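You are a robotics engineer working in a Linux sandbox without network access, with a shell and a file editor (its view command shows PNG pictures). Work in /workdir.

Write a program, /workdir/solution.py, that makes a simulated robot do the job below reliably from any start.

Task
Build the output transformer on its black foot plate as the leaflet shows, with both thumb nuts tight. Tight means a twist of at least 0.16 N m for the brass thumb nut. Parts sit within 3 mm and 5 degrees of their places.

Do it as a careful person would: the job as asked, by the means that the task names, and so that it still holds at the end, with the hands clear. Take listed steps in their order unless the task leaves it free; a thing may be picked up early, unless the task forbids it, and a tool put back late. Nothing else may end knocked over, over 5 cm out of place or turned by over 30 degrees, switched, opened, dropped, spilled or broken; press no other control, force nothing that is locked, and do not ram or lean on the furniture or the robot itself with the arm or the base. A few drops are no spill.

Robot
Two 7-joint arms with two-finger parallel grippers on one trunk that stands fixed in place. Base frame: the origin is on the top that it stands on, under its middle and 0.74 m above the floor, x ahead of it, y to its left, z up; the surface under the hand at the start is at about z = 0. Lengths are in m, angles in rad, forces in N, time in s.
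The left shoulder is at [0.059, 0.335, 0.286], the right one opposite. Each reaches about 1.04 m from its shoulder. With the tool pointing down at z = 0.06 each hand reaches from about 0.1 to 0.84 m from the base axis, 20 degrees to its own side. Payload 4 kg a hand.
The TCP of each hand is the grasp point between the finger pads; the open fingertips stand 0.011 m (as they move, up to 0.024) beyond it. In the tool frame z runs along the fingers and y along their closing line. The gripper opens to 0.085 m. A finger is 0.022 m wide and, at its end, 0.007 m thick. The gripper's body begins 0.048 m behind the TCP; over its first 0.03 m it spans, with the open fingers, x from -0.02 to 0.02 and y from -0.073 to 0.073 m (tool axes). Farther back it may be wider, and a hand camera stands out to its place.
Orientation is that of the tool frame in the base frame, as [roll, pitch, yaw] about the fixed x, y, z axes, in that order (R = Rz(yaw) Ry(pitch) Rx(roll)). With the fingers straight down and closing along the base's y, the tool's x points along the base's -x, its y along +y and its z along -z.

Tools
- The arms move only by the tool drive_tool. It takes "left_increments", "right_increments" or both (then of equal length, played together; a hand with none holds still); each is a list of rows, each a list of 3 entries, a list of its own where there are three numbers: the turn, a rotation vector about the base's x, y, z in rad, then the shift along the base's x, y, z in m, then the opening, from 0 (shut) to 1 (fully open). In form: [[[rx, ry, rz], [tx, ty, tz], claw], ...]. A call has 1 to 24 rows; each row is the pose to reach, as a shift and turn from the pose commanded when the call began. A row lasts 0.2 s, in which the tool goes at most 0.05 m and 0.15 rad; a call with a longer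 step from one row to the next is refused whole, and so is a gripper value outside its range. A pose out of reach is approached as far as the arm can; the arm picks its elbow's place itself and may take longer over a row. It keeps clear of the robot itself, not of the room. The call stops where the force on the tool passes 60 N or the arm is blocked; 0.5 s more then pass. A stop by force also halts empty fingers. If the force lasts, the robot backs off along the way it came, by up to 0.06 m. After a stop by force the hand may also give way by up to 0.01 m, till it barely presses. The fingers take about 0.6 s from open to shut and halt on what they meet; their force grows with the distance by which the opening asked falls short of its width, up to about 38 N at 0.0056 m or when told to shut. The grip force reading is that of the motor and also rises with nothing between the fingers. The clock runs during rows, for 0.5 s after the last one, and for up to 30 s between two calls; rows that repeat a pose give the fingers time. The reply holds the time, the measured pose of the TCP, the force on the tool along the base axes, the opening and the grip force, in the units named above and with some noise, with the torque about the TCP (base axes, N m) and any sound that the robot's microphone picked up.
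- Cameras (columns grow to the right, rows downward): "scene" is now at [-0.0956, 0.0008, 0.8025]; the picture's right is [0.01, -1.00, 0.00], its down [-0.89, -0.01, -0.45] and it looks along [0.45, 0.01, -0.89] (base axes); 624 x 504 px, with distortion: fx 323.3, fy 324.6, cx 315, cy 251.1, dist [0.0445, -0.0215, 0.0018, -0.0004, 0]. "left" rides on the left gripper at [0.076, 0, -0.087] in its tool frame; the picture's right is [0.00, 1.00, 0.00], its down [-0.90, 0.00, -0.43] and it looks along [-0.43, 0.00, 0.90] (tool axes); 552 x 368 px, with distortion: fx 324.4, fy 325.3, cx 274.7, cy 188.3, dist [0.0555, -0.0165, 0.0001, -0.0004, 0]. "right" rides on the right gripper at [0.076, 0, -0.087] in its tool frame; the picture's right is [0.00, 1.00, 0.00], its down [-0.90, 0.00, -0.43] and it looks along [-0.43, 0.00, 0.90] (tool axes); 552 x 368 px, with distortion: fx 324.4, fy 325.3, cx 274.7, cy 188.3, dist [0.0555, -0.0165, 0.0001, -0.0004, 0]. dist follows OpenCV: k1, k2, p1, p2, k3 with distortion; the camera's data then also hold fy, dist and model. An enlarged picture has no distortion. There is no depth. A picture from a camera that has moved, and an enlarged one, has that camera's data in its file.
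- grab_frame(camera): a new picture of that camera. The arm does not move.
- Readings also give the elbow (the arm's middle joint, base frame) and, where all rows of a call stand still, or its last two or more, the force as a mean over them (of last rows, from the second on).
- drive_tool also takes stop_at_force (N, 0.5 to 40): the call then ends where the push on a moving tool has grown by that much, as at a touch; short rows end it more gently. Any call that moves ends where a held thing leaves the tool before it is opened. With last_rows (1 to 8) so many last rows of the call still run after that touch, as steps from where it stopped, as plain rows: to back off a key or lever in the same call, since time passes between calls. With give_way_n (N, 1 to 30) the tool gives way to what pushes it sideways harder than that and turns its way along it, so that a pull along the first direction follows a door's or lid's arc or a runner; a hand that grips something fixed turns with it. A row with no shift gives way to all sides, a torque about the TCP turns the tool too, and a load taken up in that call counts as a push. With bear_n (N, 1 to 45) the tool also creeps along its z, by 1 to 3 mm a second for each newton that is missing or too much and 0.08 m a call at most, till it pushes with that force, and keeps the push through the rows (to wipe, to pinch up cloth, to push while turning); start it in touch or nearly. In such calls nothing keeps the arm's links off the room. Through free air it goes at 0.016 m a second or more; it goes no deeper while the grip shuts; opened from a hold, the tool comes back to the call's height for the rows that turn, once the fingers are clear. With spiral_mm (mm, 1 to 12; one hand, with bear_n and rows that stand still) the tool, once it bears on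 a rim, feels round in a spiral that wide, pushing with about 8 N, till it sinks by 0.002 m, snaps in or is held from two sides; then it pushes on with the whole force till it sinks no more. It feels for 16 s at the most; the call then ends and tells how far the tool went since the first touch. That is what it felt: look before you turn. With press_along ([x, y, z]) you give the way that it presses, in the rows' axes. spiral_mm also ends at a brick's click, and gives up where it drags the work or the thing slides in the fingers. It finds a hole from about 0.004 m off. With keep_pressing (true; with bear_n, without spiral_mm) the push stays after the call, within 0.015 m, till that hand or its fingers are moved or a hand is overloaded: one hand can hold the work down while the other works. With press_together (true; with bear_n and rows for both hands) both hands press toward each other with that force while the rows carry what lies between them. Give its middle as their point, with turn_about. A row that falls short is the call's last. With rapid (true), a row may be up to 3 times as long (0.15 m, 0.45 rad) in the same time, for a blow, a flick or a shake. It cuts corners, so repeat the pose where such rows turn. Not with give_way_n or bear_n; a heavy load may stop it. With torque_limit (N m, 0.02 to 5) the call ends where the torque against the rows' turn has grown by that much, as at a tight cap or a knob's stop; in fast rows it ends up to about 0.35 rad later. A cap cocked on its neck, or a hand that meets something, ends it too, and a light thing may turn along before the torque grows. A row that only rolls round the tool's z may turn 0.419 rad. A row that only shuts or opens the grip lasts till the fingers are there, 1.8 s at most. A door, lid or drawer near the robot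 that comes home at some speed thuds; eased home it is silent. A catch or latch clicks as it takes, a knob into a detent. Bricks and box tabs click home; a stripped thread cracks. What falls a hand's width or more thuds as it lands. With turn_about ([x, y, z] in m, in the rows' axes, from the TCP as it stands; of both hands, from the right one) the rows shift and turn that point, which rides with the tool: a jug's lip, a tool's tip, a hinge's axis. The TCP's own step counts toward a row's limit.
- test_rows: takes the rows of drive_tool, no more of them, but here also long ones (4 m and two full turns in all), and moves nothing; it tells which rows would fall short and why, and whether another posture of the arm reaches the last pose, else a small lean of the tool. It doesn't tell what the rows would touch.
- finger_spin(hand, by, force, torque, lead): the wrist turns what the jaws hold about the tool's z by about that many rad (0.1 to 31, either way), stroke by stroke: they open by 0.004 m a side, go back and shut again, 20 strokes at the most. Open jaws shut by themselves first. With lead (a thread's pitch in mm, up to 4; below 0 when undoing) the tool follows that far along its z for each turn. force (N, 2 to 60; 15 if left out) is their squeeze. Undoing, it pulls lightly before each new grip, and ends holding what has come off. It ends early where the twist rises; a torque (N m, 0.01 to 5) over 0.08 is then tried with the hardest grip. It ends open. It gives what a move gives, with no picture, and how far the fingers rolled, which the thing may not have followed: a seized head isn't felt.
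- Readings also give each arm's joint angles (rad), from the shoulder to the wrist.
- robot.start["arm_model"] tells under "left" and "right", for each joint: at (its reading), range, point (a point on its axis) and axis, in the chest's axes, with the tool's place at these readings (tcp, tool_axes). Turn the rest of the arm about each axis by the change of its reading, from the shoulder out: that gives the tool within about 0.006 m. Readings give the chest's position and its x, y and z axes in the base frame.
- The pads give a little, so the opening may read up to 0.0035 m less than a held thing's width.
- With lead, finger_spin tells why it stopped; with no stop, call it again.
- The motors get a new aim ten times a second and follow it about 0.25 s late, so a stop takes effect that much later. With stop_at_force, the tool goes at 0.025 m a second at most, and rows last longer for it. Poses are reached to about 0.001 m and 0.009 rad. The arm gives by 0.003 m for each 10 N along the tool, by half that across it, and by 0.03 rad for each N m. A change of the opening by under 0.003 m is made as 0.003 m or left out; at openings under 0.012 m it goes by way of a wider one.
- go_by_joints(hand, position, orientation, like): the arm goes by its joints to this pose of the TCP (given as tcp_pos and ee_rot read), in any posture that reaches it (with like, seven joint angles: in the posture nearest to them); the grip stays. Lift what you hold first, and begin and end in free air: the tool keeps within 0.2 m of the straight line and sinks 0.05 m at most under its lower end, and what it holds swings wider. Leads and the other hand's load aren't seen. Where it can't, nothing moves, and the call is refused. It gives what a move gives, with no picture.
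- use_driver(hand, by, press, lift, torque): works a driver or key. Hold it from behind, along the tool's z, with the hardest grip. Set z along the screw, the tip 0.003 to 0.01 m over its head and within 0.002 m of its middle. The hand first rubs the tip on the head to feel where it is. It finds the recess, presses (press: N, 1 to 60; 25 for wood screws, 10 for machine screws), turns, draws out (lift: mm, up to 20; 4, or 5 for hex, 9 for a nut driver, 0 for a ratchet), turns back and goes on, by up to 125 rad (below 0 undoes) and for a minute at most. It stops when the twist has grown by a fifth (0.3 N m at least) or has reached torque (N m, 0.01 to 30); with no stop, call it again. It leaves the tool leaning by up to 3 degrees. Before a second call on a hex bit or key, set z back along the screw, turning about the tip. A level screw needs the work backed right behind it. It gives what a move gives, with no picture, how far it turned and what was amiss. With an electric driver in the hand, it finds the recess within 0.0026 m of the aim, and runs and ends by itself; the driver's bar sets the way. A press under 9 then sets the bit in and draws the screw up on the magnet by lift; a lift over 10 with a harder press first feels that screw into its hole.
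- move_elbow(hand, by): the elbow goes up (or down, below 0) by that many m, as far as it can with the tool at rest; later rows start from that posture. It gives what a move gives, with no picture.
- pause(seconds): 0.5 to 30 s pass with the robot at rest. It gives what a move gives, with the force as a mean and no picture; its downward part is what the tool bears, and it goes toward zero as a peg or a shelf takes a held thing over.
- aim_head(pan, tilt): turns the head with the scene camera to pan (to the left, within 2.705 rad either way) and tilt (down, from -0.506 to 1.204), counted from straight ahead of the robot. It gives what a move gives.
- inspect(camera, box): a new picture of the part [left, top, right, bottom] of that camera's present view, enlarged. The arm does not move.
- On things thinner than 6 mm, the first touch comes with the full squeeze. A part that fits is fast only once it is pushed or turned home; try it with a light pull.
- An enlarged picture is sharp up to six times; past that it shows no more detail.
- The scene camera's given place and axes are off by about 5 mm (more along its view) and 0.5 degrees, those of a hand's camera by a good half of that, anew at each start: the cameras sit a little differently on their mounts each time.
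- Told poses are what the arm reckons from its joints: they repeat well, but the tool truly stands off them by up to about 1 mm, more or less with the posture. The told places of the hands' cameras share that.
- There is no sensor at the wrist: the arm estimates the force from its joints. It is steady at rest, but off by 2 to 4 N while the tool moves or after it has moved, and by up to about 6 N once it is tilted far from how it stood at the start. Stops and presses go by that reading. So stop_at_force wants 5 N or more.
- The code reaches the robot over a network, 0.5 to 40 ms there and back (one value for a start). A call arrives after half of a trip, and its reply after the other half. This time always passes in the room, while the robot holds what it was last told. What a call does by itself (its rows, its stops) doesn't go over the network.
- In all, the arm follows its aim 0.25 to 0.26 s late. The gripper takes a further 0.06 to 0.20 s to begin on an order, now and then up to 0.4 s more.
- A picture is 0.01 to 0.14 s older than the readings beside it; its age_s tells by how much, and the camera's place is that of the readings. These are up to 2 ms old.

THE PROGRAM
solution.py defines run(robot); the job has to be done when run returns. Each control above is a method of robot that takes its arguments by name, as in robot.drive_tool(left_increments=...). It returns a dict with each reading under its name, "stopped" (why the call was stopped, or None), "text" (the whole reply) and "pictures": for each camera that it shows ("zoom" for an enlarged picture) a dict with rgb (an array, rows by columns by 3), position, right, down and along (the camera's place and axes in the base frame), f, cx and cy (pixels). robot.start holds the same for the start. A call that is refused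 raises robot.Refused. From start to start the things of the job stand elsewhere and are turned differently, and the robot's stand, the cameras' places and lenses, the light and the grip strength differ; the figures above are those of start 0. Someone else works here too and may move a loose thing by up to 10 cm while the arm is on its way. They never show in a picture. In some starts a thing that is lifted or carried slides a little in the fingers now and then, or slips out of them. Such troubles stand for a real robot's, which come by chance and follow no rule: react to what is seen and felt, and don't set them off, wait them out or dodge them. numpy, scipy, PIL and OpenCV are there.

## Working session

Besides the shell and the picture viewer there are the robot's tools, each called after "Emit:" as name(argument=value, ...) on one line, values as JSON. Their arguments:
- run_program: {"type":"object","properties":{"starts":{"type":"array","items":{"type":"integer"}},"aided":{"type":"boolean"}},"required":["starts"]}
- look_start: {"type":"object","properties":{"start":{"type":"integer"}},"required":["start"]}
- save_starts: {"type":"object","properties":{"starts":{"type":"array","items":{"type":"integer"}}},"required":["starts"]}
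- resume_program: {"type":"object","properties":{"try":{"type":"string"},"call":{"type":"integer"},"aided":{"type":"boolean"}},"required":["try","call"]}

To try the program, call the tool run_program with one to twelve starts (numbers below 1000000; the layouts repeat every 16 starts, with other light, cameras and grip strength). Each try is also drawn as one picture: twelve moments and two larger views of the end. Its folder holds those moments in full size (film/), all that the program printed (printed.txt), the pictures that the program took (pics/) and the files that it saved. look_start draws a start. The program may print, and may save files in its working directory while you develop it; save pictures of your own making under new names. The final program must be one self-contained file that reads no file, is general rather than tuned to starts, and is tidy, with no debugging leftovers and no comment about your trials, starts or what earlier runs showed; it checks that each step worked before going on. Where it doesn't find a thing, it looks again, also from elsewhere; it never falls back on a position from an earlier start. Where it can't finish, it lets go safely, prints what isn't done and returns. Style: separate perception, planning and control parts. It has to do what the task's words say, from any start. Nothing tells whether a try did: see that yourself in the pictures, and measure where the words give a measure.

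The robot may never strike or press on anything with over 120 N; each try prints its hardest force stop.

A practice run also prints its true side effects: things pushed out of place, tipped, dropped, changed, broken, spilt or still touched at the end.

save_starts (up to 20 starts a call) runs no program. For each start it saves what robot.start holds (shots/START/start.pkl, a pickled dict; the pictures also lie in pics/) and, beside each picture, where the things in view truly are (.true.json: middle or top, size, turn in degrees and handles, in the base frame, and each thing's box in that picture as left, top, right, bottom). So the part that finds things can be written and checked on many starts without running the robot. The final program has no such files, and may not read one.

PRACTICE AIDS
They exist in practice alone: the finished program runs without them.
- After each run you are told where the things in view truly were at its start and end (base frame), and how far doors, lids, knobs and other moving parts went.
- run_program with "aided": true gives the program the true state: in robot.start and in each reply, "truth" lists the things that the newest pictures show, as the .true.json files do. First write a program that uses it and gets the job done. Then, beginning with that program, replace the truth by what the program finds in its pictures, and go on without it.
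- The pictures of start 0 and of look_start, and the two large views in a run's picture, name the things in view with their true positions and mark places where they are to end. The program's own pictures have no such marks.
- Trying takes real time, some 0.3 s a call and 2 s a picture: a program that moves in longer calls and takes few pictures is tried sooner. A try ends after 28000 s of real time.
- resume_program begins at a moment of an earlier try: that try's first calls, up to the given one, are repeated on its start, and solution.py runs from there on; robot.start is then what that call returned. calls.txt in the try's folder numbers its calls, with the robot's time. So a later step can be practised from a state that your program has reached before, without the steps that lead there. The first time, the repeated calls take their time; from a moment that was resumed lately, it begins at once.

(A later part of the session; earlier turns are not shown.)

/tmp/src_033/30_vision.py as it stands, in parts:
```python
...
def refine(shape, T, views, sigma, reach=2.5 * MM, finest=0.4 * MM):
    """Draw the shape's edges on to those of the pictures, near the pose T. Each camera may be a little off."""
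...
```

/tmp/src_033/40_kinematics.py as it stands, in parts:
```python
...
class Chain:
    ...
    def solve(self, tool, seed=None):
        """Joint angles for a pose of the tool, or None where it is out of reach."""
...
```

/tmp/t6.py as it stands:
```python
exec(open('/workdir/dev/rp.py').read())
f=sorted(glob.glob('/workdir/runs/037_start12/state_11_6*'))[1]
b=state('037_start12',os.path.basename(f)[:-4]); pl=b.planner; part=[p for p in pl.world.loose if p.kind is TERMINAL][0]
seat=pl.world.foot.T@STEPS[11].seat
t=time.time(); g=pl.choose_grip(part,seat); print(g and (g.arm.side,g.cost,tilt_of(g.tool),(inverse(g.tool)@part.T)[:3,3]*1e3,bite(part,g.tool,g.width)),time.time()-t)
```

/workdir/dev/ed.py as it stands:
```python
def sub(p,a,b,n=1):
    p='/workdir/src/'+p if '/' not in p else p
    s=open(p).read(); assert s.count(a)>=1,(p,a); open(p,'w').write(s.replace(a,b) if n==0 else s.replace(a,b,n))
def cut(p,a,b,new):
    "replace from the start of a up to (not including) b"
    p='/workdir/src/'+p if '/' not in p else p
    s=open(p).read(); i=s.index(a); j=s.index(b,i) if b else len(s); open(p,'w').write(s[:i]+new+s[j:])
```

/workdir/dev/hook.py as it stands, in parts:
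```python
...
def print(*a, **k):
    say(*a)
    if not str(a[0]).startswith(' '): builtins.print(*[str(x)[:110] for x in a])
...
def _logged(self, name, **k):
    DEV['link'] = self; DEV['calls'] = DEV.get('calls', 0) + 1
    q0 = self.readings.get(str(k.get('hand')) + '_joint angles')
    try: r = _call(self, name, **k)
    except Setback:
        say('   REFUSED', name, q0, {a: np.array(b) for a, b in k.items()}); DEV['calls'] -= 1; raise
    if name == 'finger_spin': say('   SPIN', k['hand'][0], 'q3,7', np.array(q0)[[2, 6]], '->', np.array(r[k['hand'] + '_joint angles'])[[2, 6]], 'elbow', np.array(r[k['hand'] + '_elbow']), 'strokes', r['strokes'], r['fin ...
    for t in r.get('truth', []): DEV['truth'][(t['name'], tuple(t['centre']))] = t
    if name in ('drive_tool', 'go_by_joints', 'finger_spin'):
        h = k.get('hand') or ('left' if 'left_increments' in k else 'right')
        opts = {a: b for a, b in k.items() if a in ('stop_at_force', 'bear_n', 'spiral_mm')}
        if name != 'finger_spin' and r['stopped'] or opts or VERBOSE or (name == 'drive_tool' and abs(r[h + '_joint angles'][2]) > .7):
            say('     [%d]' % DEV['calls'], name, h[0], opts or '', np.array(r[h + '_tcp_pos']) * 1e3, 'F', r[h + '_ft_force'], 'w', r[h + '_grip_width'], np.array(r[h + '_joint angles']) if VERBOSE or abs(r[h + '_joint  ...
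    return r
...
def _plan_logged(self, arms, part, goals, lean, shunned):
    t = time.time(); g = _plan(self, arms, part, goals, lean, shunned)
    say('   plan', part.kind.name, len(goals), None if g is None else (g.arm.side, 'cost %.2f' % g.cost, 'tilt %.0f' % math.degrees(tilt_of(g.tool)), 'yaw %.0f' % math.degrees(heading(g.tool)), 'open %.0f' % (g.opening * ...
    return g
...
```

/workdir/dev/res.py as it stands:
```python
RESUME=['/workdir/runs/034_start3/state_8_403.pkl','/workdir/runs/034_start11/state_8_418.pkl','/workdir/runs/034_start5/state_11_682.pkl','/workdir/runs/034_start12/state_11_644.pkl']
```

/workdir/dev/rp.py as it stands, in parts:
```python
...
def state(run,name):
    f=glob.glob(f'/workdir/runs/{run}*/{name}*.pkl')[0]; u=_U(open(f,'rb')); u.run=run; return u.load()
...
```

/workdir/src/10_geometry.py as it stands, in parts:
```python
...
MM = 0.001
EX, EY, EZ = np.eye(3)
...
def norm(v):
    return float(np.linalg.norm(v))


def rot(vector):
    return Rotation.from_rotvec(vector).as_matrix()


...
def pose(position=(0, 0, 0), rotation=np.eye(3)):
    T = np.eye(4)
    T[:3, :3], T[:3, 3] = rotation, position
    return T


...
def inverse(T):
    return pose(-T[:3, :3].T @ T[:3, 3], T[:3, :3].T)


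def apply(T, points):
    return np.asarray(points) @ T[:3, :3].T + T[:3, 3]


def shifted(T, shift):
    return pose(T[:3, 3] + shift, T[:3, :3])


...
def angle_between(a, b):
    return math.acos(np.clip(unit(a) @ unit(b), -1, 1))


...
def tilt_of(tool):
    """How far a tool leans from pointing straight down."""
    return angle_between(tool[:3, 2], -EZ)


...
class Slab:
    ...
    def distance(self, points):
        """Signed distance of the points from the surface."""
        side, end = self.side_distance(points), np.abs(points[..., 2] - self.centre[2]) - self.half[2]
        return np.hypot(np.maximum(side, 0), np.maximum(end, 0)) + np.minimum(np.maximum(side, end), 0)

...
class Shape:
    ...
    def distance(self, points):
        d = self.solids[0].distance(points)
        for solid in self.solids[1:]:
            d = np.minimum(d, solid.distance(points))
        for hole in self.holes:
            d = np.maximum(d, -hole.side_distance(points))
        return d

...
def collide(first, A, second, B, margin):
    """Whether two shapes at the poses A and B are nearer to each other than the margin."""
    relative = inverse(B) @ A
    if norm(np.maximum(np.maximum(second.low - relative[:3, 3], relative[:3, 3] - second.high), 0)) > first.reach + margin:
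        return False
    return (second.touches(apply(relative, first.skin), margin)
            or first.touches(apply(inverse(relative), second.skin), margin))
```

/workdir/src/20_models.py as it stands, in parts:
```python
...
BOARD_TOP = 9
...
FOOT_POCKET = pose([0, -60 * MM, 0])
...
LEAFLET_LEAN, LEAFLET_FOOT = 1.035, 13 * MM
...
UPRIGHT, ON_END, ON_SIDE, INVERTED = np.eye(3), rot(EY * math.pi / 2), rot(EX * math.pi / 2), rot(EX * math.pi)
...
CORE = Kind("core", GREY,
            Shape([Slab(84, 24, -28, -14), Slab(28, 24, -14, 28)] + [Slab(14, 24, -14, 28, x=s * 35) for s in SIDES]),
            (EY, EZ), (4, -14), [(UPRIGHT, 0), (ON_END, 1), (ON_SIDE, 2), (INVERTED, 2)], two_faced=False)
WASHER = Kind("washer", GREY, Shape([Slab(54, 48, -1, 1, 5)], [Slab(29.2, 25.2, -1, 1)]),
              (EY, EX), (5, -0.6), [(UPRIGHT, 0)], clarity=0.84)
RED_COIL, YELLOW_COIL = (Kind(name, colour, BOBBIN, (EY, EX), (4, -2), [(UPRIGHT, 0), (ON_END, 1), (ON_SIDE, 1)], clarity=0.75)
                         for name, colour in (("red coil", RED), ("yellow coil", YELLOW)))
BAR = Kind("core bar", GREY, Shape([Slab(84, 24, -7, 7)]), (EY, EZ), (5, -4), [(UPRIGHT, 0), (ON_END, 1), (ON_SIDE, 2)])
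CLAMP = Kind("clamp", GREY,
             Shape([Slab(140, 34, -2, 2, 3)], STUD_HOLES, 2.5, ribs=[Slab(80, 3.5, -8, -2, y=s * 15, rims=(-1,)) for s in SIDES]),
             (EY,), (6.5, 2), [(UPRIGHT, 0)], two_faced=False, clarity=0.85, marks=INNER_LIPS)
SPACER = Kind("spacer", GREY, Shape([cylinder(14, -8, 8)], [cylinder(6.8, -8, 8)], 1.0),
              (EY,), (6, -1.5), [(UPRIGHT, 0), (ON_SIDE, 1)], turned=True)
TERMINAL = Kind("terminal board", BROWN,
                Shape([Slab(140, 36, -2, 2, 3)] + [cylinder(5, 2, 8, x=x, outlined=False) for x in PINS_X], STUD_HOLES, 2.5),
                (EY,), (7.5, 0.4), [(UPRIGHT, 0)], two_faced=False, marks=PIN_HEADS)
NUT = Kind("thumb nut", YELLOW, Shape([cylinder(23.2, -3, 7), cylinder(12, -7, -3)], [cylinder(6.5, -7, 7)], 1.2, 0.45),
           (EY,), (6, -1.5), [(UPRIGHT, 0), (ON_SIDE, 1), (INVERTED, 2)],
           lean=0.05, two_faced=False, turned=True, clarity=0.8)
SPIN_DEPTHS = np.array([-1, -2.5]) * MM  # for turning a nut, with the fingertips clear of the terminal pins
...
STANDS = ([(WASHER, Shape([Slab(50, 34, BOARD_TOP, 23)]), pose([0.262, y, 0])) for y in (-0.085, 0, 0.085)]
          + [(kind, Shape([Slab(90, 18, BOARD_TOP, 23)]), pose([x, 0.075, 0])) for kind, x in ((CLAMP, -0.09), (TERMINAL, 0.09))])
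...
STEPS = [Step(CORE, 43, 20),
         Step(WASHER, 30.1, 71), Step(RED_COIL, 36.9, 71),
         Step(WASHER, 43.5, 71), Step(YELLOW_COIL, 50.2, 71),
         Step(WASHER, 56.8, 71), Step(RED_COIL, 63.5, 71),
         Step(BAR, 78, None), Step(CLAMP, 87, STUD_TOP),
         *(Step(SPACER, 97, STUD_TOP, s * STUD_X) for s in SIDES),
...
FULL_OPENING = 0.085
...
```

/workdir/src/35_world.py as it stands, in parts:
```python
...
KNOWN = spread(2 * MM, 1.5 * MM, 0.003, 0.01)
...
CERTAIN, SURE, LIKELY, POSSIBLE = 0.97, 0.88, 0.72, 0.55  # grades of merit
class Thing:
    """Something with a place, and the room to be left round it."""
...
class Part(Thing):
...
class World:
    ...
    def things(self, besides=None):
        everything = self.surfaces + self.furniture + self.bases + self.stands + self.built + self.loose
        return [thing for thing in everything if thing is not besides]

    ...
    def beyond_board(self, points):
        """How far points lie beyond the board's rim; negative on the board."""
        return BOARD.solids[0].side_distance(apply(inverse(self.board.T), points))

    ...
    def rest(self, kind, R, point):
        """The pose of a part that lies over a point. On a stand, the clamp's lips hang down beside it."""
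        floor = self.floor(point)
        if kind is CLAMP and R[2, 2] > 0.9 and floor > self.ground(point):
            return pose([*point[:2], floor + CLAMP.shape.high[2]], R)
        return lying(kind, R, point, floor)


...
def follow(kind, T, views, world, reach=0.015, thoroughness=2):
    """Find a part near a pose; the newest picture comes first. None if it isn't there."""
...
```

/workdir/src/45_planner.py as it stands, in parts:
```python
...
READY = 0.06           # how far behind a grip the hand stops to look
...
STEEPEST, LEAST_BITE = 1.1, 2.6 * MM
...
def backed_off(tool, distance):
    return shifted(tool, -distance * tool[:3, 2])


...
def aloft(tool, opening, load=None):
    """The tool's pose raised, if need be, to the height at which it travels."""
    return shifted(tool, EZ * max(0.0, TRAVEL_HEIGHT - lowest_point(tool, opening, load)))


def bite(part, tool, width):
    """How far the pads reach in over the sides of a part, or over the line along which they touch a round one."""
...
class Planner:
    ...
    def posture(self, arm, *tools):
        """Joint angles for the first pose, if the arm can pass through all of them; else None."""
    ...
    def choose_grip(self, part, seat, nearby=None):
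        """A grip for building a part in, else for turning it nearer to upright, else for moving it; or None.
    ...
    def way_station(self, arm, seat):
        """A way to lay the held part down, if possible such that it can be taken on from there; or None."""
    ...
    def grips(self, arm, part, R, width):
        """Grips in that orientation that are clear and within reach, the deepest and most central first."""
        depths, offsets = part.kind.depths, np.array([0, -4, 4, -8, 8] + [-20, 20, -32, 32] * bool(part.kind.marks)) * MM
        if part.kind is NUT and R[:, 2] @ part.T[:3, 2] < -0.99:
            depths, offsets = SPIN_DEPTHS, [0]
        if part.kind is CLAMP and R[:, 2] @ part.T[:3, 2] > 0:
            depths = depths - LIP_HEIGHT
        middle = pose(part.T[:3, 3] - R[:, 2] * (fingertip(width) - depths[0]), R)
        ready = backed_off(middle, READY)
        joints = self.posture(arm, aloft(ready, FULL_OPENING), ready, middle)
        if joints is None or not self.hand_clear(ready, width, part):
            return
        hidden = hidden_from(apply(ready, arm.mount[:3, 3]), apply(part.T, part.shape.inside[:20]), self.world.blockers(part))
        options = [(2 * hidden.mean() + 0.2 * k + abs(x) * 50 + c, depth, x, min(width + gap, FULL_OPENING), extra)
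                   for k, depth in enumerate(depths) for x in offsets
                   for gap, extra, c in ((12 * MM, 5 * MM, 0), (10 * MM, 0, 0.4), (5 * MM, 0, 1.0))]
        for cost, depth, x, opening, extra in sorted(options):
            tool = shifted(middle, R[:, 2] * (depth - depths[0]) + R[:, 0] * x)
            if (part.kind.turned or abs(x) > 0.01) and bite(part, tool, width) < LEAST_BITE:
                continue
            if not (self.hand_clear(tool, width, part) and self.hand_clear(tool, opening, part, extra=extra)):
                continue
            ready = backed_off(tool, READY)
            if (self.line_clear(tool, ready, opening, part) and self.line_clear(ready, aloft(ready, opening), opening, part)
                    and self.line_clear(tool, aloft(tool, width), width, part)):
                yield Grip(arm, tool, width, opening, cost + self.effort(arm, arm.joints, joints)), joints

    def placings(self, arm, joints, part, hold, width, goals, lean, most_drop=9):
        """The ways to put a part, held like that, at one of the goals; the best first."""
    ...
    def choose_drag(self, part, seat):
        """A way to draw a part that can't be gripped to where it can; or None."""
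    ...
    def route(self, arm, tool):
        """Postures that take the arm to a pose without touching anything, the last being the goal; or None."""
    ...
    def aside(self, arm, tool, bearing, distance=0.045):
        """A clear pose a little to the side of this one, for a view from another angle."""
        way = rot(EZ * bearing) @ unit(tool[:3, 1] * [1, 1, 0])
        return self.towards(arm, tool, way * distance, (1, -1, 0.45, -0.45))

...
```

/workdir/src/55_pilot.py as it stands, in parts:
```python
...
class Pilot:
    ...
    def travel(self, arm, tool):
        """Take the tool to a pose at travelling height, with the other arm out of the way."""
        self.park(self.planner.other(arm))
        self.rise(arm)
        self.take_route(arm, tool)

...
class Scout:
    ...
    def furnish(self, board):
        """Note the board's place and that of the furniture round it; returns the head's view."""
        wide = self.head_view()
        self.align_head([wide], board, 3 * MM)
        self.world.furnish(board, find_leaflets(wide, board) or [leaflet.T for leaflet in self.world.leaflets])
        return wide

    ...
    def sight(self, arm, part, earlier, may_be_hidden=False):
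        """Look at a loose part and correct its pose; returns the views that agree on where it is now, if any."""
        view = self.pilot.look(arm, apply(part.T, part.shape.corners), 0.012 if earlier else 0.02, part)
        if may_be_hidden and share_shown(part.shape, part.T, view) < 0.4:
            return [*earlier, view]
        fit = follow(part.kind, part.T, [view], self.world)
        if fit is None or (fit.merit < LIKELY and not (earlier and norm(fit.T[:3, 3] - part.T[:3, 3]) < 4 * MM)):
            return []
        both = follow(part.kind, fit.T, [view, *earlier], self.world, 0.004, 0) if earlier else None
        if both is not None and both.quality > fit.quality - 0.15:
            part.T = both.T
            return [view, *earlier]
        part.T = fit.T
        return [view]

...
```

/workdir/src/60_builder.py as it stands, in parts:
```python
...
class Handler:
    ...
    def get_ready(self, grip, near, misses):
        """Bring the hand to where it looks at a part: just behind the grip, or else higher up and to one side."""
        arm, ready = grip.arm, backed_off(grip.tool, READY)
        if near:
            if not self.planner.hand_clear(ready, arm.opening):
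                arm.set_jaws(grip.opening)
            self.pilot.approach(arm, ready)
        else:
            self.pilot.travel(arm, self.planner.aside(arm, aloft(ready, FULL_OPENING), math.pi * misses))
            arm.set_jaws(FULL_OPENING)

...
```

```bash
cd /workdir && python - <<'E'
exec(open('dev/ed.py').read())
sub('45_planner.py','''        depths, offsets = part.kind.depths, np.array([0, -4, 4, -8, 8] + [-20, 20, -32, 32] * bool(part.kind.marks)) * MM
        if part.kind is NUT and R[:, 2] @ part.T[:3, 2] < -0.99:
            depths, offsets = SPIN_DEPTHS, [0]
''','''        depths, offsets = part.kind.depths, [R[:, 0] * x * MM for x in (0, -4, 4, -8, 8)]
        if part.kind.marks:
            offsets += [part.T[:3, 0] * x * MM for x in (-20, 20, -32, 32)]
        if part.kind is NUT and R[:, 2] @ part.T[:3, 2] < -0.99:
            depths, offsets = SPIN_DEPTHS, offsets[:1]
''')
sub('45_planner.py','''            if (part.kind.turned or abs(x) > 0.01) and bite(part, tool, width) < LEAST_BITE:''','''            if part.kind.turned and bite(part, tool, width) < LEAST_BITE:''')
sub('45_planner.py','''        options = [(2 * hidden.mean() + 0.2 * k + abs(x) * 50 + c, depth, x, min(width + gap, FULL_OPENING), extra)
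                   for k, depth in enumerate(depths) for x in offsets
                   for gap, extra, c in ((12 * MM, 5 * MM, 0), (10 * MM, 0, 0.4), (5 * MM, 0, 1.0))]
        for cost, depth, x, opening, extra in sorted(options):
            tool = shifted(middle, R[:, 2] * (depth - depths[0]) + R[:, 0] * x)
''','''        options = [(2 * hidden.mean() + 0.2 * k + 50 * norm(offset) + c, R[:, 2] * (depth - depths[0]) + offset, gap, extra)
                   for k, depth in enumerate(depths) for offset in offsets
                   for gap, extra, c in ((12 * MM, 5 * MM, 0), (10 * MM, 0, 0.4), (5 * MM, 0, 1.0))]
        for cost, shift, gap, extra in sorted(options, key=lambda item: item[0]):
            tool, opening = shifted(middle, shift), min(width + gap, FULL_OPENING)
''')
cut('55_pilot.py','        fit = follow(part.kind, part.T, [view], self.world)\n','        both = follow','''        fit = follow(part.kind, part.T, [view], self.world)
        if earlier and (fit is None or fit.merit < LIKELY):
            # A sheen can wash its colour out; its edges alone then show that it is still there.
            if refine(part.shape, part.T, [view], KNOWN, 1.5 * MM).quality > SURE * part.kind.clarity:
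                part.T = refine(part.shape, part.T, [view, *earlier], KNOWN, 1.5 * MM).T
                return [view, *earlier]
        if fit is None or (fit.merit < LIKELY and not (earlier and norm(fit.T[:3, 3] - part.T[:3, 3]) < 4 * MM)):
            return []
''')
sub('60_builder.py','''            self.pilot.travel(arm, self.planner.aside(arm, aloft(ready, FULL_OPENING), math.pi * misses))
''','''            bearing = misses * self.planner.random.uniform(0.5, 1.5) * math.pi
            self.pilot.travel(arm, self.planner.aside(arm, aloft(ready, FULL_OPENING), bearing))
''')
E
python /tmp/t6.py; ./build.sh dev/hook.py dev/res.py
```

```text
('right', np.float64(2.6989800992225375), 0.000768771731820022, array([32.  , -0.  , 22.64]), np.float64(0.0023999999999999994)) 1.024019718170166
2637 solution.py
```

Emit:
resume_program(try="034_start12", call=644)

```text
start 12: the program ran to its end; ended at 1979 s after 360 calls; force stops 0; side effects: none; picture: runs/038_start12/film.png
truly, at the start (base frame, m): three-legged core middle [0.208, 0.37, 0.037], turned 89.0 degrees; insulating washer middle [0.225, -0.067, 0.024], turned -90.0 degrees; red coil middle [0.467, 0.505, 0.011], turned -20.0 degrees; insulating washer middle [0.31, -0.067, 0.024], turned -90.0 degrees; yellow coil middle [0.348, 0.527, 0.011], turned 34.0 degrees; insulating washer middle [0.395, -0.067, 0.024], turned -90.0 degrees; red coil middle [0.421, 0.403, 0.015], turned -96.0 degrees; core bar middle [0.3, 0.355, 0.016], turned -90.0 degrees; steel clamp middle [0.385, 0.285, 0.022], turned -90.0 degrees; ceramic spacer middle [0.337, 0.006, 0.017], turned 162.0 degrees; ceramic spacer middle [0.392, -0.007, 0.017], turned -155.0 degrees; brown terminal board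 middle [0.385, 0.105, 0.028], turned -90.0 degrees; brass thumb nut middle [0.465, 0.074, 0.007], turned -5.0 degrees; brass thumb nut middle [0.179, 0.294, 0.016], turned -9.0 degrees; transformer leaflet middle [0.585, 0.195, 0.133], turned -90.0 degrees; transformer kit board middle [0.31, 0.195, 0.012], turned -90.0 degrees
truly, at the end (base frame, m): three-legged core middle [0.25, 0.195, 0.043], turned 89.0 degrees; red coil middle [0.25, 0.195, 0.064], turned 89.0 degrees; yellow coil middle [0.251, 0.195, 0.05], turned 90.0 degrees; red coil middle [0.251, 0.195, 0.037], turned -91.0 degrees; steel clamp middle [0.25, 0.195, 0.084], turned -91.0 degrees; brown terminal board middle [0.25, 0.195, 0.109], turned -90.0 degrees; brass thumb nut middle [0.249, 0.137, 0.116], turned 22.0 degrees; brass thumb nut middle [0.251, 0.253, 0.116], turned 103.0 degrees
sim 1979 s, real 890 s
```

Emit:
resume_program(try="034_start5", call=682)

```text
start 5: the program ran to its end; ended at 2022 s after 334 calls; force stops 0; side effects: none; picture: runs/039_start5/film.png
truly, at the start (base frame, m): three-legged core middle [0.142, 0.07, 0.028], turned 27.0 degrees; insulating washer middle [0.275, -0.267, 0.024], turned -90.0 degrees; red coil middle [0.206, 0.259, 0.012], turned 16.0 degrees; insulating washer middle [0.36, -0.267, 0.024], turned -90.0 degrees; yellow coil middle [0.354, 0.138, 0.015], turned 45.0 degrees; insulating washer middle [0.445, -0.267, 0.024], turned -90.0 degrees; red coil middle [0.442, 0.215, 0.015], turned 97.0 degrees; core bar middle [0.465, 0.317, 0.014], turned 59.0 degrees; steel clamp middle [0.435, 0.085, 0.022], turned -90.0 degrees; ceramic spacer middle [0.241, 0.144, 0.017], turned -155.0 degrees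; ceramic spacer middle [0.36, 0.072, 0.017], turned 75.0 degrees; brown terminal board middle [0.435, -0.095, 0.028], turned -90.0 degrees; brass thumb nut middle [0.357, -0.164, 0.016], turned 127.0 degrees; brass thumb nut middle [0.144, -0.164, 0.007], turned 156.0 degrees; transformer leaflet middle [0.64, -0.048, 0.133], turned -88.0 degrees; transformer kit board middle [0.36, -0.005, 0.012], turned -90.0 degrees
truly, at the end (base frame, m): three-legged core middle [0.301, -0.006, 0.043], turned 89.0 degrees; red coil middle [0.301, -0.006, 0.064], turned -90.0 degrees; yellow coil middle [0.3, -0.006, 0.05], turned 90.0 degrees; red coil middle [0.3, -0.006, 0.037], turned 89.0 degrees; core bar middle [0.301, -0.006, 0.078], turned 89.0 degrees; steel clamp middle [0.3, -0.006, 0.084], turned -90.0 degrees; ceramic spacer middle [0.299, -0.063, 0.097], turned 156.0 degrees; ceramic spacer middle [0.301, 0.053, 0.097], turned 66.0 degrees; brown terminal board middle [0.3, -0.005, 0.11], turned 89.0 degrees; brass thumb nut middle [0.301, 0.053, 0.116], turned 91.0 degrees; brass thumb nut middle [0.3, -0.063, 0.116], turned 35.0 degrees
sim 2022 s, real 1396 s
```

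```bash
cd /workdir; awk '/STEP 12/{exit} {print}' runs/039_start5/log.txt | grep -v "plan.*None" | cut -c1-170 | head -50; cp -r src /tmp/src_039
```

```text
1021.3 STEP 11 terminal board 682
1024.6    refine #0 q0.94 at [360.41  -5.69   0.22] moved [-0.03  0.01  0.03  0.16  0.17  0.03] 0.3s
1024.6    forgot []
1024.6    pick_out (0, 0.88) 9 4.4s [('terminal board', [189.0, 5.0, -2.0], 166)] missing []
1024.6    pick_out (1, 0.82) 9 0.1s [] missing []
1036.2    follow #4 q0.76 m0.85 at [185.21   3.74   9.42] moved [ -3.66  -0.79  11.92 -81.92 182.83   4.33] 3.9s
1041.4    follow #5 q0.88 m0.98 at [185.38   4.04   9.32] moved [ 0.17  0.29 -0.1  -0.52 -5.12 -0.02] 0.4s
1041.4    follow #6 q0.81 m0.90 at [185.29   3.89   9.27] moved [-0.09 -0.15 -0.05 -1.11  4.37  0.04] 0.5s
1041.4    plan terminal board 32 ('left', 'cost 0.42', 'tilt 3', 'yaw 134', 'open 48', array([ 0.  ,  0.  , 16.96])) 0.8s
1046.6    follow #7 q0.80 m0.89 at [185.14   3.48   9.91] moved [-0.15 -0.4   0.64  0.62 14.08 -1.56] 3.6s
1046.6    plan terminal board 32 ('left', 'cost 0.21', 'tilt 2', 'yaw 134', 'open 48', array([ 0.  , -0.  , 15.54])) 0.2s
1051.8    follow #8 q0.93 m1.04 at [185.05   3.52   9.51] moved [ -0.09   0.04  -0.39   7.86 -14.58   1.29] 0.4s
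1051.8    follow #9 q0.86 m0.96 at [185.08   3.47   9.57] moved [ 0.03 -0.06  0.05 -5.32  6.34 -0.35] 0.5s
1055.2      [706] drive_tool l {'stop_at_force': 9} [184.    3.6  25.7] F [0.5, -0.2, 1.4] w 0.0483 q3 -0.03 
1059.7    find_in_hand #10 q0.85 at [-0.02 -1.15 16.45] moved [-0.12 -1.15  0.05  3.84 -6.58  1.99] 0.2s
1075.4    find_in_hand #11 q0.88 at [ 0.16 -0.22 16.79] moved [ 0.19  0.94  0.34 -2.24  1.07  0.43] 0.2s
1079.1      [718] drive_tool r {'stop_at_force': 9} [531.3 -15.9 281.7] F [0.2, 1.0, 0.1] w 0.0488 q3 -0.10 
1085.2    find_in_hand #12 q0.90 at [-30.04  -0.31  14.85] moved [ 0.2   0.17 -0.85  2.44  4.3   1.85] 0.2s
1085.2 STEP 11 terminal board 723
1100.5    find_known #13 q0.86 at [301.28  -5.57   1.49] moved [ 0.85  0.02  1.29  6.78 -2.59 -2.06] 1.2s
1100.5    find_in_hand #17 q0.93 at [-30.05  -0.15  13.58] moved [-0.01  0.16 -1.28  0.66 -2.52 -0.07] 0.3s
1104.6    find_in_hand #18 q0.93 at [-30.42   0.64  13.6 ] moved [-0.37  0.79  0.02  1.53  2.96  0.02] 0.3s
1105.6    aim error [-0.29 -0.18 -0.1  -2.3  -2.97 -2.1 ]
1105.6    find_in_hand #19 q0.89 at [-29.93   0.79  14.11] moved [ 0.49  0.15  0.52  3.39  0.7  -0.67] 0.3s
1106.6    aim error [-0.09  0.15 -0.13  5.03  1.79  6.24]
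1106.6    find_in_hand #20 q0.89 at [-29.97   0.68  13.81] moved [-0.04 -0.11 -0.3  -1.4  -0.51  0.7 ] 0.3s
1107.6    aim error [-0.1   0.15  0.05 -2.73  2.54 -2.4 ]
1109.3      [743] drive_tool r {'stop_at_force': 7} [301.2  23.6 129.6] F [-0.5, 0.8, 0.3] w 0.036 q3 0.00 
1110.2      [744] drive_tool r {'stop_at_force': 7} [301.4  24.1 121.9] F [-0.4, -0.4, -0.6] w 0.036 q3 -0.00 
1119.7    find_known #21 q0.77 at [300.83  -5.74 107.86] moved [-0.18  0.54 -0.62  2.42  6.65 -3.36] 0.7s
1119.7    seated terminal board 0.77 [-0.18  0.54 -0.62  2.42  6.65 -3.36]
1119.7    find_near_seat #25 None
```

```bash
cd /workdir && cat dev/laymap.py; ls dev shots; python dev/laymap.py | tail -30
```

```text
import json,glob,numpy as np,cv2,math
im=np.full((900,1250,3),255,np.uint8)
def P(x,y): return (int(625+x*1250),int(330-y*1250))
cv2.rectangle(im,P(-.31,.14),P(.31,-.14),(0,140,200),1); cv2.rectangle(im,P(-.075,-.025),P(.075,-.095),(0,0,0),1)
col={'core':(0,0,0),'red':(0,0,255),'yellow coil':(0,200,220),'bar':(120,120,120),'spacer':(255,0,0),'nut':(0,160,0),'leaflet':(255,0,255)}
for s in range(16):
    seen={}
    for f in glob.glob(f'shots/{s}/**/*.true.json',recursive=True):
        d=json.load(open(f))
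        for t in (d if isinstance(d,list) else d['things']): seen[(t['name'],tuple(t['centre']))]=t
    b=[np.array(t['centre'])-[.075,o,0] for t in seen.values() for n,o in (('clamp',.09),('terminal',-.09)) if n in t['name']]
    if not b: print('none',s); continue
    b=b[0]; print('\n',s,b[:2].round(3),end=' ')
    for t in seen.values():
        n=t['name']; k='bar' if 'bar' in n else next((k for k in col if k in n),None)
        if not k or (k=='red' and 'coil' not in n): continue
        x,y=-(t['centre'][1]-b[1]),t['centre'][0]-b[0]
        if k=='leaflet': print(n[:5],'%.3f %.3f'%(x,y),t['yaw'],end=' | '); continue
        cv2.circle(im,P(x,y),7,col[k],-1 if abs(t.get('tilt',0))<3 else 2); cv2.putText(im,str(s),(P(x,y)[0]+7,P(x,y)[1]),0,.4,col[k],1)
cv2.imwrite('/tmp/a.png',im[:760])
dev:
aided.py
base0.py
cal.pkl
cal.py
chk.py
common.py
drop.py
ed.py
fits.py
hook.py
laymap.py
m2.py
m3.py
meas.py
mount.py
nut.py
par.sh
res.py
room.py
rp.py
showlog.py
surv.py
sv.py
t1.py
t2.py
t3.py
tri.py
x1.py

shots:
0
1
10
11
12
13
14
15
2
3
4
5
6
7
8
9

 0 [ 0.31  -0.055] trans 0.020 0.271 -92.0 | 
 1 [ 0.36  -0.005] trans -0.035 0.264 -90.0 | 
 2 [ 0.36  -0.005] 
 3 [0.36  0.195] 
 4 [0.36  0.195] trans -0.028 0.261 -91.0 | 
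 5 [ 0.36  -0.005] trans 0.043 0.280 -88.0 | 
 6 [0.36  0.095] 
 7 [0.31  0.145] trans -0.013 0.286 -89.0 | 
 8 [0.31  0.195] power -0.600 0.218 -90.0 | 
 9 [0.36  0.145] power -0.600 0.218 -90.0 | 
 10 [0.31  0.195] power -0.600 0.219 -90.0 | 
 11 [ 0.36  -0.005] trans 0.000 0.275 -90.0 | 
 12 [0.31  0.195] trans -0.000 0.275 -90.0 | 
 13 [ 0.36  -0.005] 
 14 [ 0.36  -0.005] trans 0.000 0.275 -90.0 | 
 15 [0.36  0.145] trans -0.017 0.266 -91.0 | 
```

View /tmp/a.png

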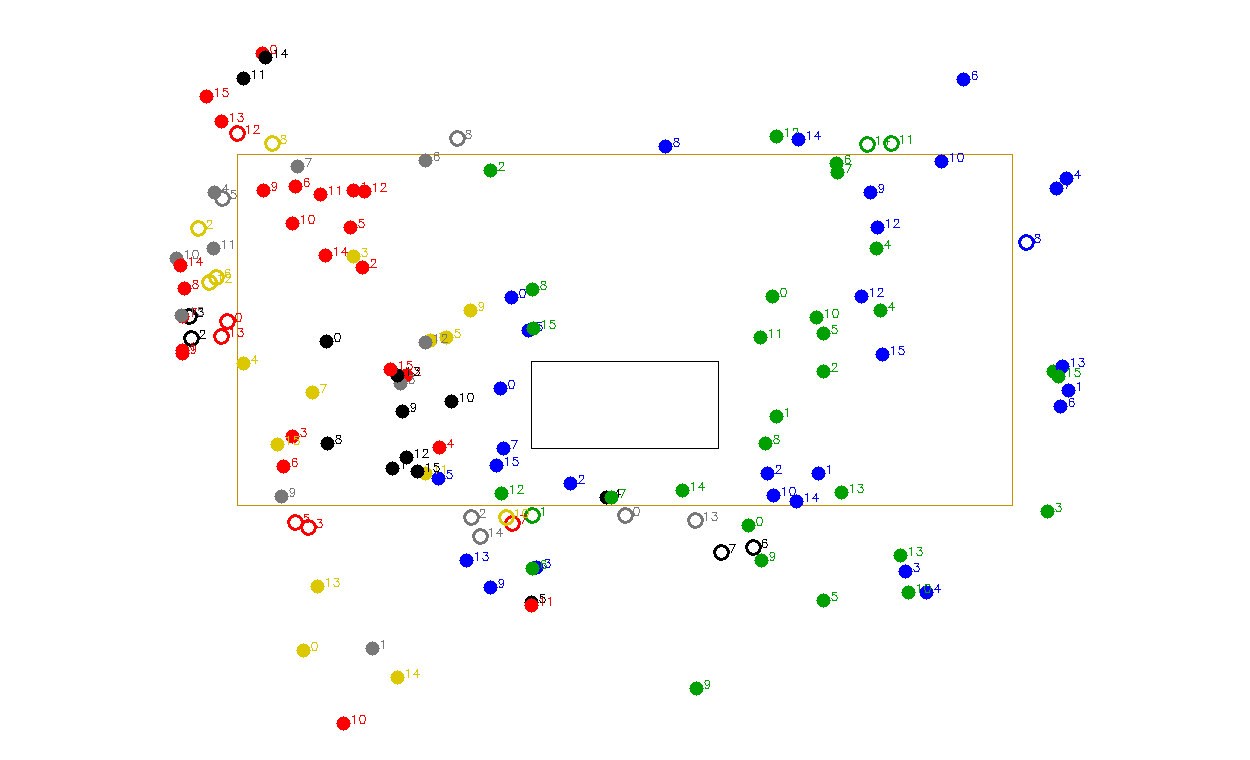

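```bash
cd /workdir && cat > dev/synth.py <<'E'
# synth.py first last : planner on synthetic layouts
exec(open('/workdir/dev/rp.py').read())
from scipy.optimize import minimize
b=state('034_start3','state_0_56'); pl=b.planner; w=pl.world
old=w.board.T.copy(); rel=sorted([inverse(old)@l.T for l in w.leaflets],key=lambda T:-T[0,3])
def settle(kind,x,y,R0):
    def h(t):
        P=kind.shape.skin@(rot([t[0],t[1],0])@R0).T+[x,y,0]
        return (np.clip(-w.beyond_board(P)*8,0,BOARD_TOP*MM)-P[:,2]).max()
    if np.ptp(w.beyond_board(kind.shape.skin@R0.T+[x,y,0])>0*1)if 0 else len(set(w.beyond_board(kind.shape.skin@R0.T+[x,y,0])>0))>1:
        r=minimize(h,[0,0],method='Nelder-Mead',options=dict(initial_simplex=[[0,0],[.03,0],[0,.03]],xatol=1e-3,fatol=1e-6)).x
        if h([0,0])<h(r)+2e-5: r=[0,0]
    else: r=[0,0]
    return pose([x,y,h(r)],rot([r[0],r[1],0])@R0)
def layout(seed):
    g=np.random.default_rng(seed)
    B=pose([g.choice([.31,.36]),g.choice([-.055,-.005,.045,.095,.145,.195]),0],rot(-EZ*math.pi/2))
    mid=pose([g.uniform(-.04,.04),g.uniform(-.014,.011),0],rot(EZ*g.uniform(-.04,.04)))
    L0=rel[0].copy(); L0[:3,3]=[0,0.162,L0[2,3]]; L0[:3,:3]=rot(EX*LEAFLET_LEAN); c=pose([0,.275,0])
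    w.furnish(B,[B@c@mid@inverse(c)@L0]+[B@T for T in rel[1:]]); w.foot.T=B@FOOT_POCKET; w.built=[w.foot]; w.loose=[]
    for k,sh,T in STANDS: w.loose.append(Part(k,w.rest(k,(B@T)[:3,:3],(B@T)[:3,3])))
    for k in (CORE,RED_COIL,YELLOW_COIL,RED_COIL,BAR,SPACER,SPACER,NUT,NUT):
        while 1:
            x,y=g.uniform(-.36,.36 if k.turned else .12),g.uniform(-.32,.22)
            if y<-.23 and g.random()<.6: continue
            p=apply(B,[x,y,0]); 
            if p[0]<-.01: continue
            R0=rot(EZ*g.uniform(0,6.3))
            if k in(CORE,SPACER) and g.random()<.08: R0=R0@ON_SIDE
            T=settle(k,p[0],p[1],R0)
            if not any(collide(k.shape,T,t.shape,t.T,.02 if t in w.loose else .05 if t in w.bases or t is w.mast else .008) for t in w.things() if t not in w.surfaces) and min(t.shape.distance(apply(inverse(t.T),T[:3,3])) for t in w.furniture+w.bases)>.01: break
        w.loose.append(Part(k,T))
    for a in pl.arms:
        b.pilot.link.readings[a.side+'_joint angles']=a.parking.copy(); a.load=None
    return B
def upto(seed,k):
    B=layout(seed)
    for i,step in enumerate(STEPS):
        seat=w.foot.T@step.seat
        part=min([p for p in w.loose if p.kind is step.kind],key=lambda p:norm(p.T[:3,3]-seat[:3,3]))
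        if i==k: return part,seat
        w.loose.remove(part); part.T=seat; part.margin=0; w.built.append(part)
def check(part,seat):
    out=[]; T0=part.T
    for n in range(5):
        g=pl.choose_grip(part,seat)
        if g is None:
            d=pl.choose_drag(part,seat)
            if d is None: return out+['NOGRIP']
            out.append('drag'); part.T=d.goal; continue
        if pl.route(g.arm,pl.aside(g.arm,aloft(backed_off(g.tool,READY),FULL_OPENING),0)) is None: return out+['NOROUTE']
        hold=inverse(g.tool)@part.T; a=g.arm; q=a.chain.solve(g.tool)
        if next(pl.placings(a,q,part,hold,g.width,[seat],part.kind.lean),None): return out
        R=b.pilot.link.readings; T=aloft(g.tool,g.width,Thing(part.shape,hold)); keep=dict(R)
        R.update({a.side+'_joint angles':a.chain.solve(T),a.side+'_tcp_pos':T[:3,3],a.side+'_ee_rot':Rotation.from_matrix(T[:3,:3]).as_euler('xyz'),a.side+'_grip_width':g.width})
        w.loose.remove(part); a.load,a.load_width=Part(part.kind,hold),g.width
        p=pl.way_station(a,seat); a.load=None; w.loose.append(part); R.update(keep)
        if p is None: return out+['NOSTATION']
        out.append('lay'); part.T=p.T
    return out+['LOOP']
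if __name__=='__main__' and len(sys.argv)>2:
  for seed in range(int(sys.argv[1]),int(sys.argv[2])):
    B=layout(seed)
    for i,step in enumerate(STEPS):
        seat=w.foot.T@step.seat
        part=min([p for p in w.loose if p.kind is step.kind],key=lambda p:norm(p.T[:3,3]-seat[:3,3])); T0=part.T
        if step.kind not in (WASHER,CLAMP,TERMINAL):
            t=time.time(); r=check(part,seat)
            print(seed,i,step.kind.name.replace(' ','_'),'board',B[:2,3],'at',(apply(inverse(B),T0[:3,3])*1e3).round(),'tilt %.0f'%math.degrees(angle_between(T0[:3,2],EZ)),*r,'%.0fs'%(time.time()-t),flush=True)
        w.loose.remove(part); part.T=seat; part.margin=0; w.built.append(part)
E
python - <<'E'
exec(open('/workdir/dev/rp.py').read())
for r in ('034_start3','034_start12','034_start11'):
    w=state(r,'state_0_').world; print([(inverse(w.board.T)@l.T)[:3,3]*1e3 for l in w.leaflets])
E
(timeout 550 python dev/synth.py 0 40 > /tmp/s0.txt 2>&1 & timeout 550 python dev/synth.py 100 140 > /tmp/s1.txt 2>&1; wait); cat /tmp/s[01].txt | wc -l; grep -c lay /tmp/s[01].txt; grep -E "NO|LOOP|drag|Error" /tmp/s[01].txt | cut -c13-
```

```text
[array([-12.89, 165.72,  14.29]), array([-592.88,  116.11,   15.15])]
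[array([  1.07, 171.2 ,  15.3 ]), array([-592.79,  116.57,   13.26])]
[array([  0.23, 170.95,  15.36]), array([-596.39,  117.32,   13.01])]
240
/tmp/s0.txt:25
/tmp/s1.txt:14
0 13 thumb_nut board [0.36 0.1 ] at [-43. 195.   7.] tilt 0 NOGRIP 6s
3 6 red_coil board [ 0.36 -0.06] at [-359.  206.    6.] tilt 0 drag lay 7s
9 0 core board [0.31 0.2 ] at [-357.  129.   28.] tilt 0 drag 5s
11 10 spacer board [ 0.31 -0.06] at [357. -72.   7.] tilt 90 drag lay lay 22s
TypeError: unsupported operand type(s) for -: 'float' and 'NoneType'
100 6 red_coil board [0.36 0.2 ] at [-103.  218.    6.] tilt 0 NOGRIP 2s
105 12 thumb_nut board [0.31 0.1 ] at [-53. 207.   7.] tilt 0 NOGRIP 5s
106 6 red_coil board [0.36 0.2 ] at [-327.  207.    6.] tilt 0 NOGRIP 2s
106 9 spacer board [0.36 0.2 ] at [ 28. 207.   8.] tilt 0 NOGRIP 5s
TypeError: unsupported operand type(s) for -: 'float' and 'NoneType'
```

```bash
cd /workdir && tail -12 /tmp/s0.txt | cut -c1-150
```

```text
  File "/workdir/src/45_planner.py", line 151, in way_station
    for placing in itertools.islice(self.placings(arm, arm.joints, part, arm.load.T, arm.load_width, goals,
                   ~~~~~~~~~~~~~~~~^^^^^^^^^^^^^^^^^^^^^^^^^^^^^^^^^^^^^^^^^^^^^^^^^^^^^^^^^^^^^^^^^^^^^^^^
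                                                  STEEPEST + 0.2, most_drop), 12):
                                                  ^^^^^^^^^^^^^^^^^^^^^^^^^^^^^^^
  File "/workdir/src/45_planner.py", line 233, in placings
    options.append((self.effort(arm, joints, guess) + 3 * tilt_of(tool) ** 2, T, tool))
                    ~~~~~~~~~~~^^^^^^^^^^^^^^^^^^^^
  File "/workdir/src/45_planner.py", line 122, in effort
    return 0.08 * np.abs(joints - start).max() + 2 * max(0.0, 0.25 - arm.chain.slack(joints))
                         ~~~~~~~^~~~~~~
TypeError: unsupported operand type(s) for -: 'float' and 'NoneType'
```

```bash
cd /workdir && python - <<'E'
exec(open('dev/ed.py').read())
sub('/workdir/dev/synth.py',"        R.update({a.side+'_joint angles':a.chain.solve(T),","        R.update({a.side+'_joint angles':a.chain.solve(T,q),")
sub('/workdir/dev/synth.py',"        if next(pl.placings","        if q is None or pl.posture(a,g.tool,aloft(g.tool,g.width,Thing(part.shape,hold))) is None: return out+['NOLIFT',q is None,'tilt %.0f'%math.degrees(tilt_of(g.tool))]\n        if next(pl.placings")
sub('/workdir/dev/synth.py',"            if p[0]<-.01: continue","            if p[0]<-.01 or any(-.215<l[0]<.215 and l[1]>0 for l in [apply(inverse(t.T),p+EZ*.01) for t in w.leaflets]): continue")
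E
(timeout 570 python dev/synth.py 0 60 > /tmp/s0.txt 2>&1 & timeout 570 python dev/synth.py 100 160 > /tmp/s1.txt 2>&1; wait); cat /tmp/s[01].txt | wc -l; grep -c lay /tmp/s[01].txt; grep -E "NO|LOOP|drag|Error" /tmp/s[01].txt | cut -c13-
```

```text
618
/tmp/s0.txt:53
/tmp/s1.txt:47
1 6 red_coil board [0.31 0.1 ] at [ -96. -305.    6.] tilt 0 NOROUTE 4s
1 12 thumb_nut board [0.31 0.1 ] at [-252.  -60.   16.] tilt 0 NOLIFT False tilt 0 3s
4 7 core_bar board [0.36 0.2 ] at [-340.  174.    7.] tilt 0 drag lay 4s
5 9 spacer board [0.36 0.14] at [-190. -147.    8.] tilt 0 NOLIFT False tilt 0 1s
6 2 red_coil board [0.31 0.1 ] at [-259.  -77.   15.] tilt 0 NOLIFT False tilt 0 1s
9 0 core board [0.31 0.2 ] at [-357.  129.   28.] tilt 0 drag 6s
9 7 core_bar board [0.31 0.2 ] at [  15. -278.    7.] tilt 0 drag 3s
10 7 core_bar board [0.36 0.2 ] at [-327.  121.   11.] tilt 22 drag 2s
11 10 spacer board [ 0.31 -0.06] at [357. -72.   7.] tilt 90 drag lay lay 20s
14 12 thumb_nut board [0.31 0.14] at [-251.  -81.   16.] tilt 0 NOLIFT False tilt 7 2s
16 7 core_bar board [0.36 0.1 ] at [-293. -112.   16.] tilt 0 NOLIFT False tilt 7 1s
17 7 core_bar board [0.36 0.2 ] at [ -88. -192.    7.] tilt 0 drag 3s
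20 7 core_bar board [ 0.36 -0.01] at [-314.  211.    7.] tilt 0 drag 3s
23 7 core_bar board [0.31 0.14] at [ -75. -133.   16.] tilt 0 drag 7s
24 10 spacer board [ 0.31 -0.01] at [157. 127.  17.] tilt 0 NOLIFT False tilt 0 4s
26 7 core_bar board [0.36 0.04] at [-255.  202.    7.] tilt 0 drag 2s
29 0 core board [ 0.36 -0.06] at [-346.  194.   28.] tilt 0 drag 12s
29 7 core_bar board [ 0.36 -0.06] at [   5. -230.    7.] tilt 0 drag 5s
30 13 thumb_nut board [ 0.31 -0.01] at [212. 219.   7.] tilt 0 NOGRIP 23s
32 10 spacer board [ 0.36 -0.06] at [ 317. -137.    8.] tilt 0 NOROUTE 4s
33 0 core board [0.36 0.04] at [-263.  -41.   21.] tilt 90 lay NOLIFT False tilt 52 3s
101 7 core_bar board [0.31 0.2 ] at [ -24. -223.    7.] tilt 0 drag 6s
103 7 core_bar board [ 0.36 -0.01] at [-315. -175.    7.] tilt 0 drag 2s
106 6 red_coil board [0.36 0.2 ] at [-327.  207.    6.] tilt 0 NOGRIP 2s
107 6 red_coil board [0.31 0.1 ] at [-264. -103.   14.] tilt 0 NOLIFT False tilt 0 1s
107 7 core_bar board [0.31 0.1 ] at [-126. -266.    7.] tilt 0 drag 3s
108 2 red_coil board [0.31 0.2 ] at [  48. -282.    6.] tilt 0 NOLIFT True tilt 15 1s
108 9 spacer board [0.31 0.2 ] at [-86. 124.  17.] tilt 0 NOLIFT False tilt 8 8s
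109 4 yellow_coil board [0.36 0.1 ] at [-326. -169.    6.] tilt 0 NOLIFT False tilt 23 1s
113 13 thumb_nut board [ 0.31 -0.06] at [-300.  219.    7.] tilt 0 drag 20s
114 6 red_coil board [0.31 0.14] at [-355. -275.    6.] tilt 0 NOLIFT True tilt 30 1s
114 7 core_bar board [0.31 0.14] at [-106. -142.   15.] tilt 14 drag 2s
116 7 core_bar board [ 0.31 -0.01] at [-355.  179.    7.] tilt 0 drag 10s
119 12 thumb_nut board [0.31 0.2 ] at [-155.  -65.   16.] tilt 0 NOLIFT False tilt 0 3s
120 7 core_bar board [0.31 0.2 ] at [ -19. -217.    7.] tilt 0 drag 2s
125 4 yellow_coil board [0.31 0.2 ] at [-234.  209.    6.] tilt 0 NOGRIP 9s
125 7 core_bar board [0.31 0.2 ] at [-351.  207.    7.] tilt 0 drag 7s
125 13 thumb_nut board [0.31 0.2 ] at [-252. -192.    7.] tilt 0 NOLIFT True tilt 23 1s
129 13 thumb_nut board [0.36 0.04] at [208. 155.   7.] tilt 0 NOLIFT False tilt 0 1s
133 0 core board [0.36 0.2 ] at [-84.   8.  37.] tilt 0 NOLIFT False tilt 0 2s
```

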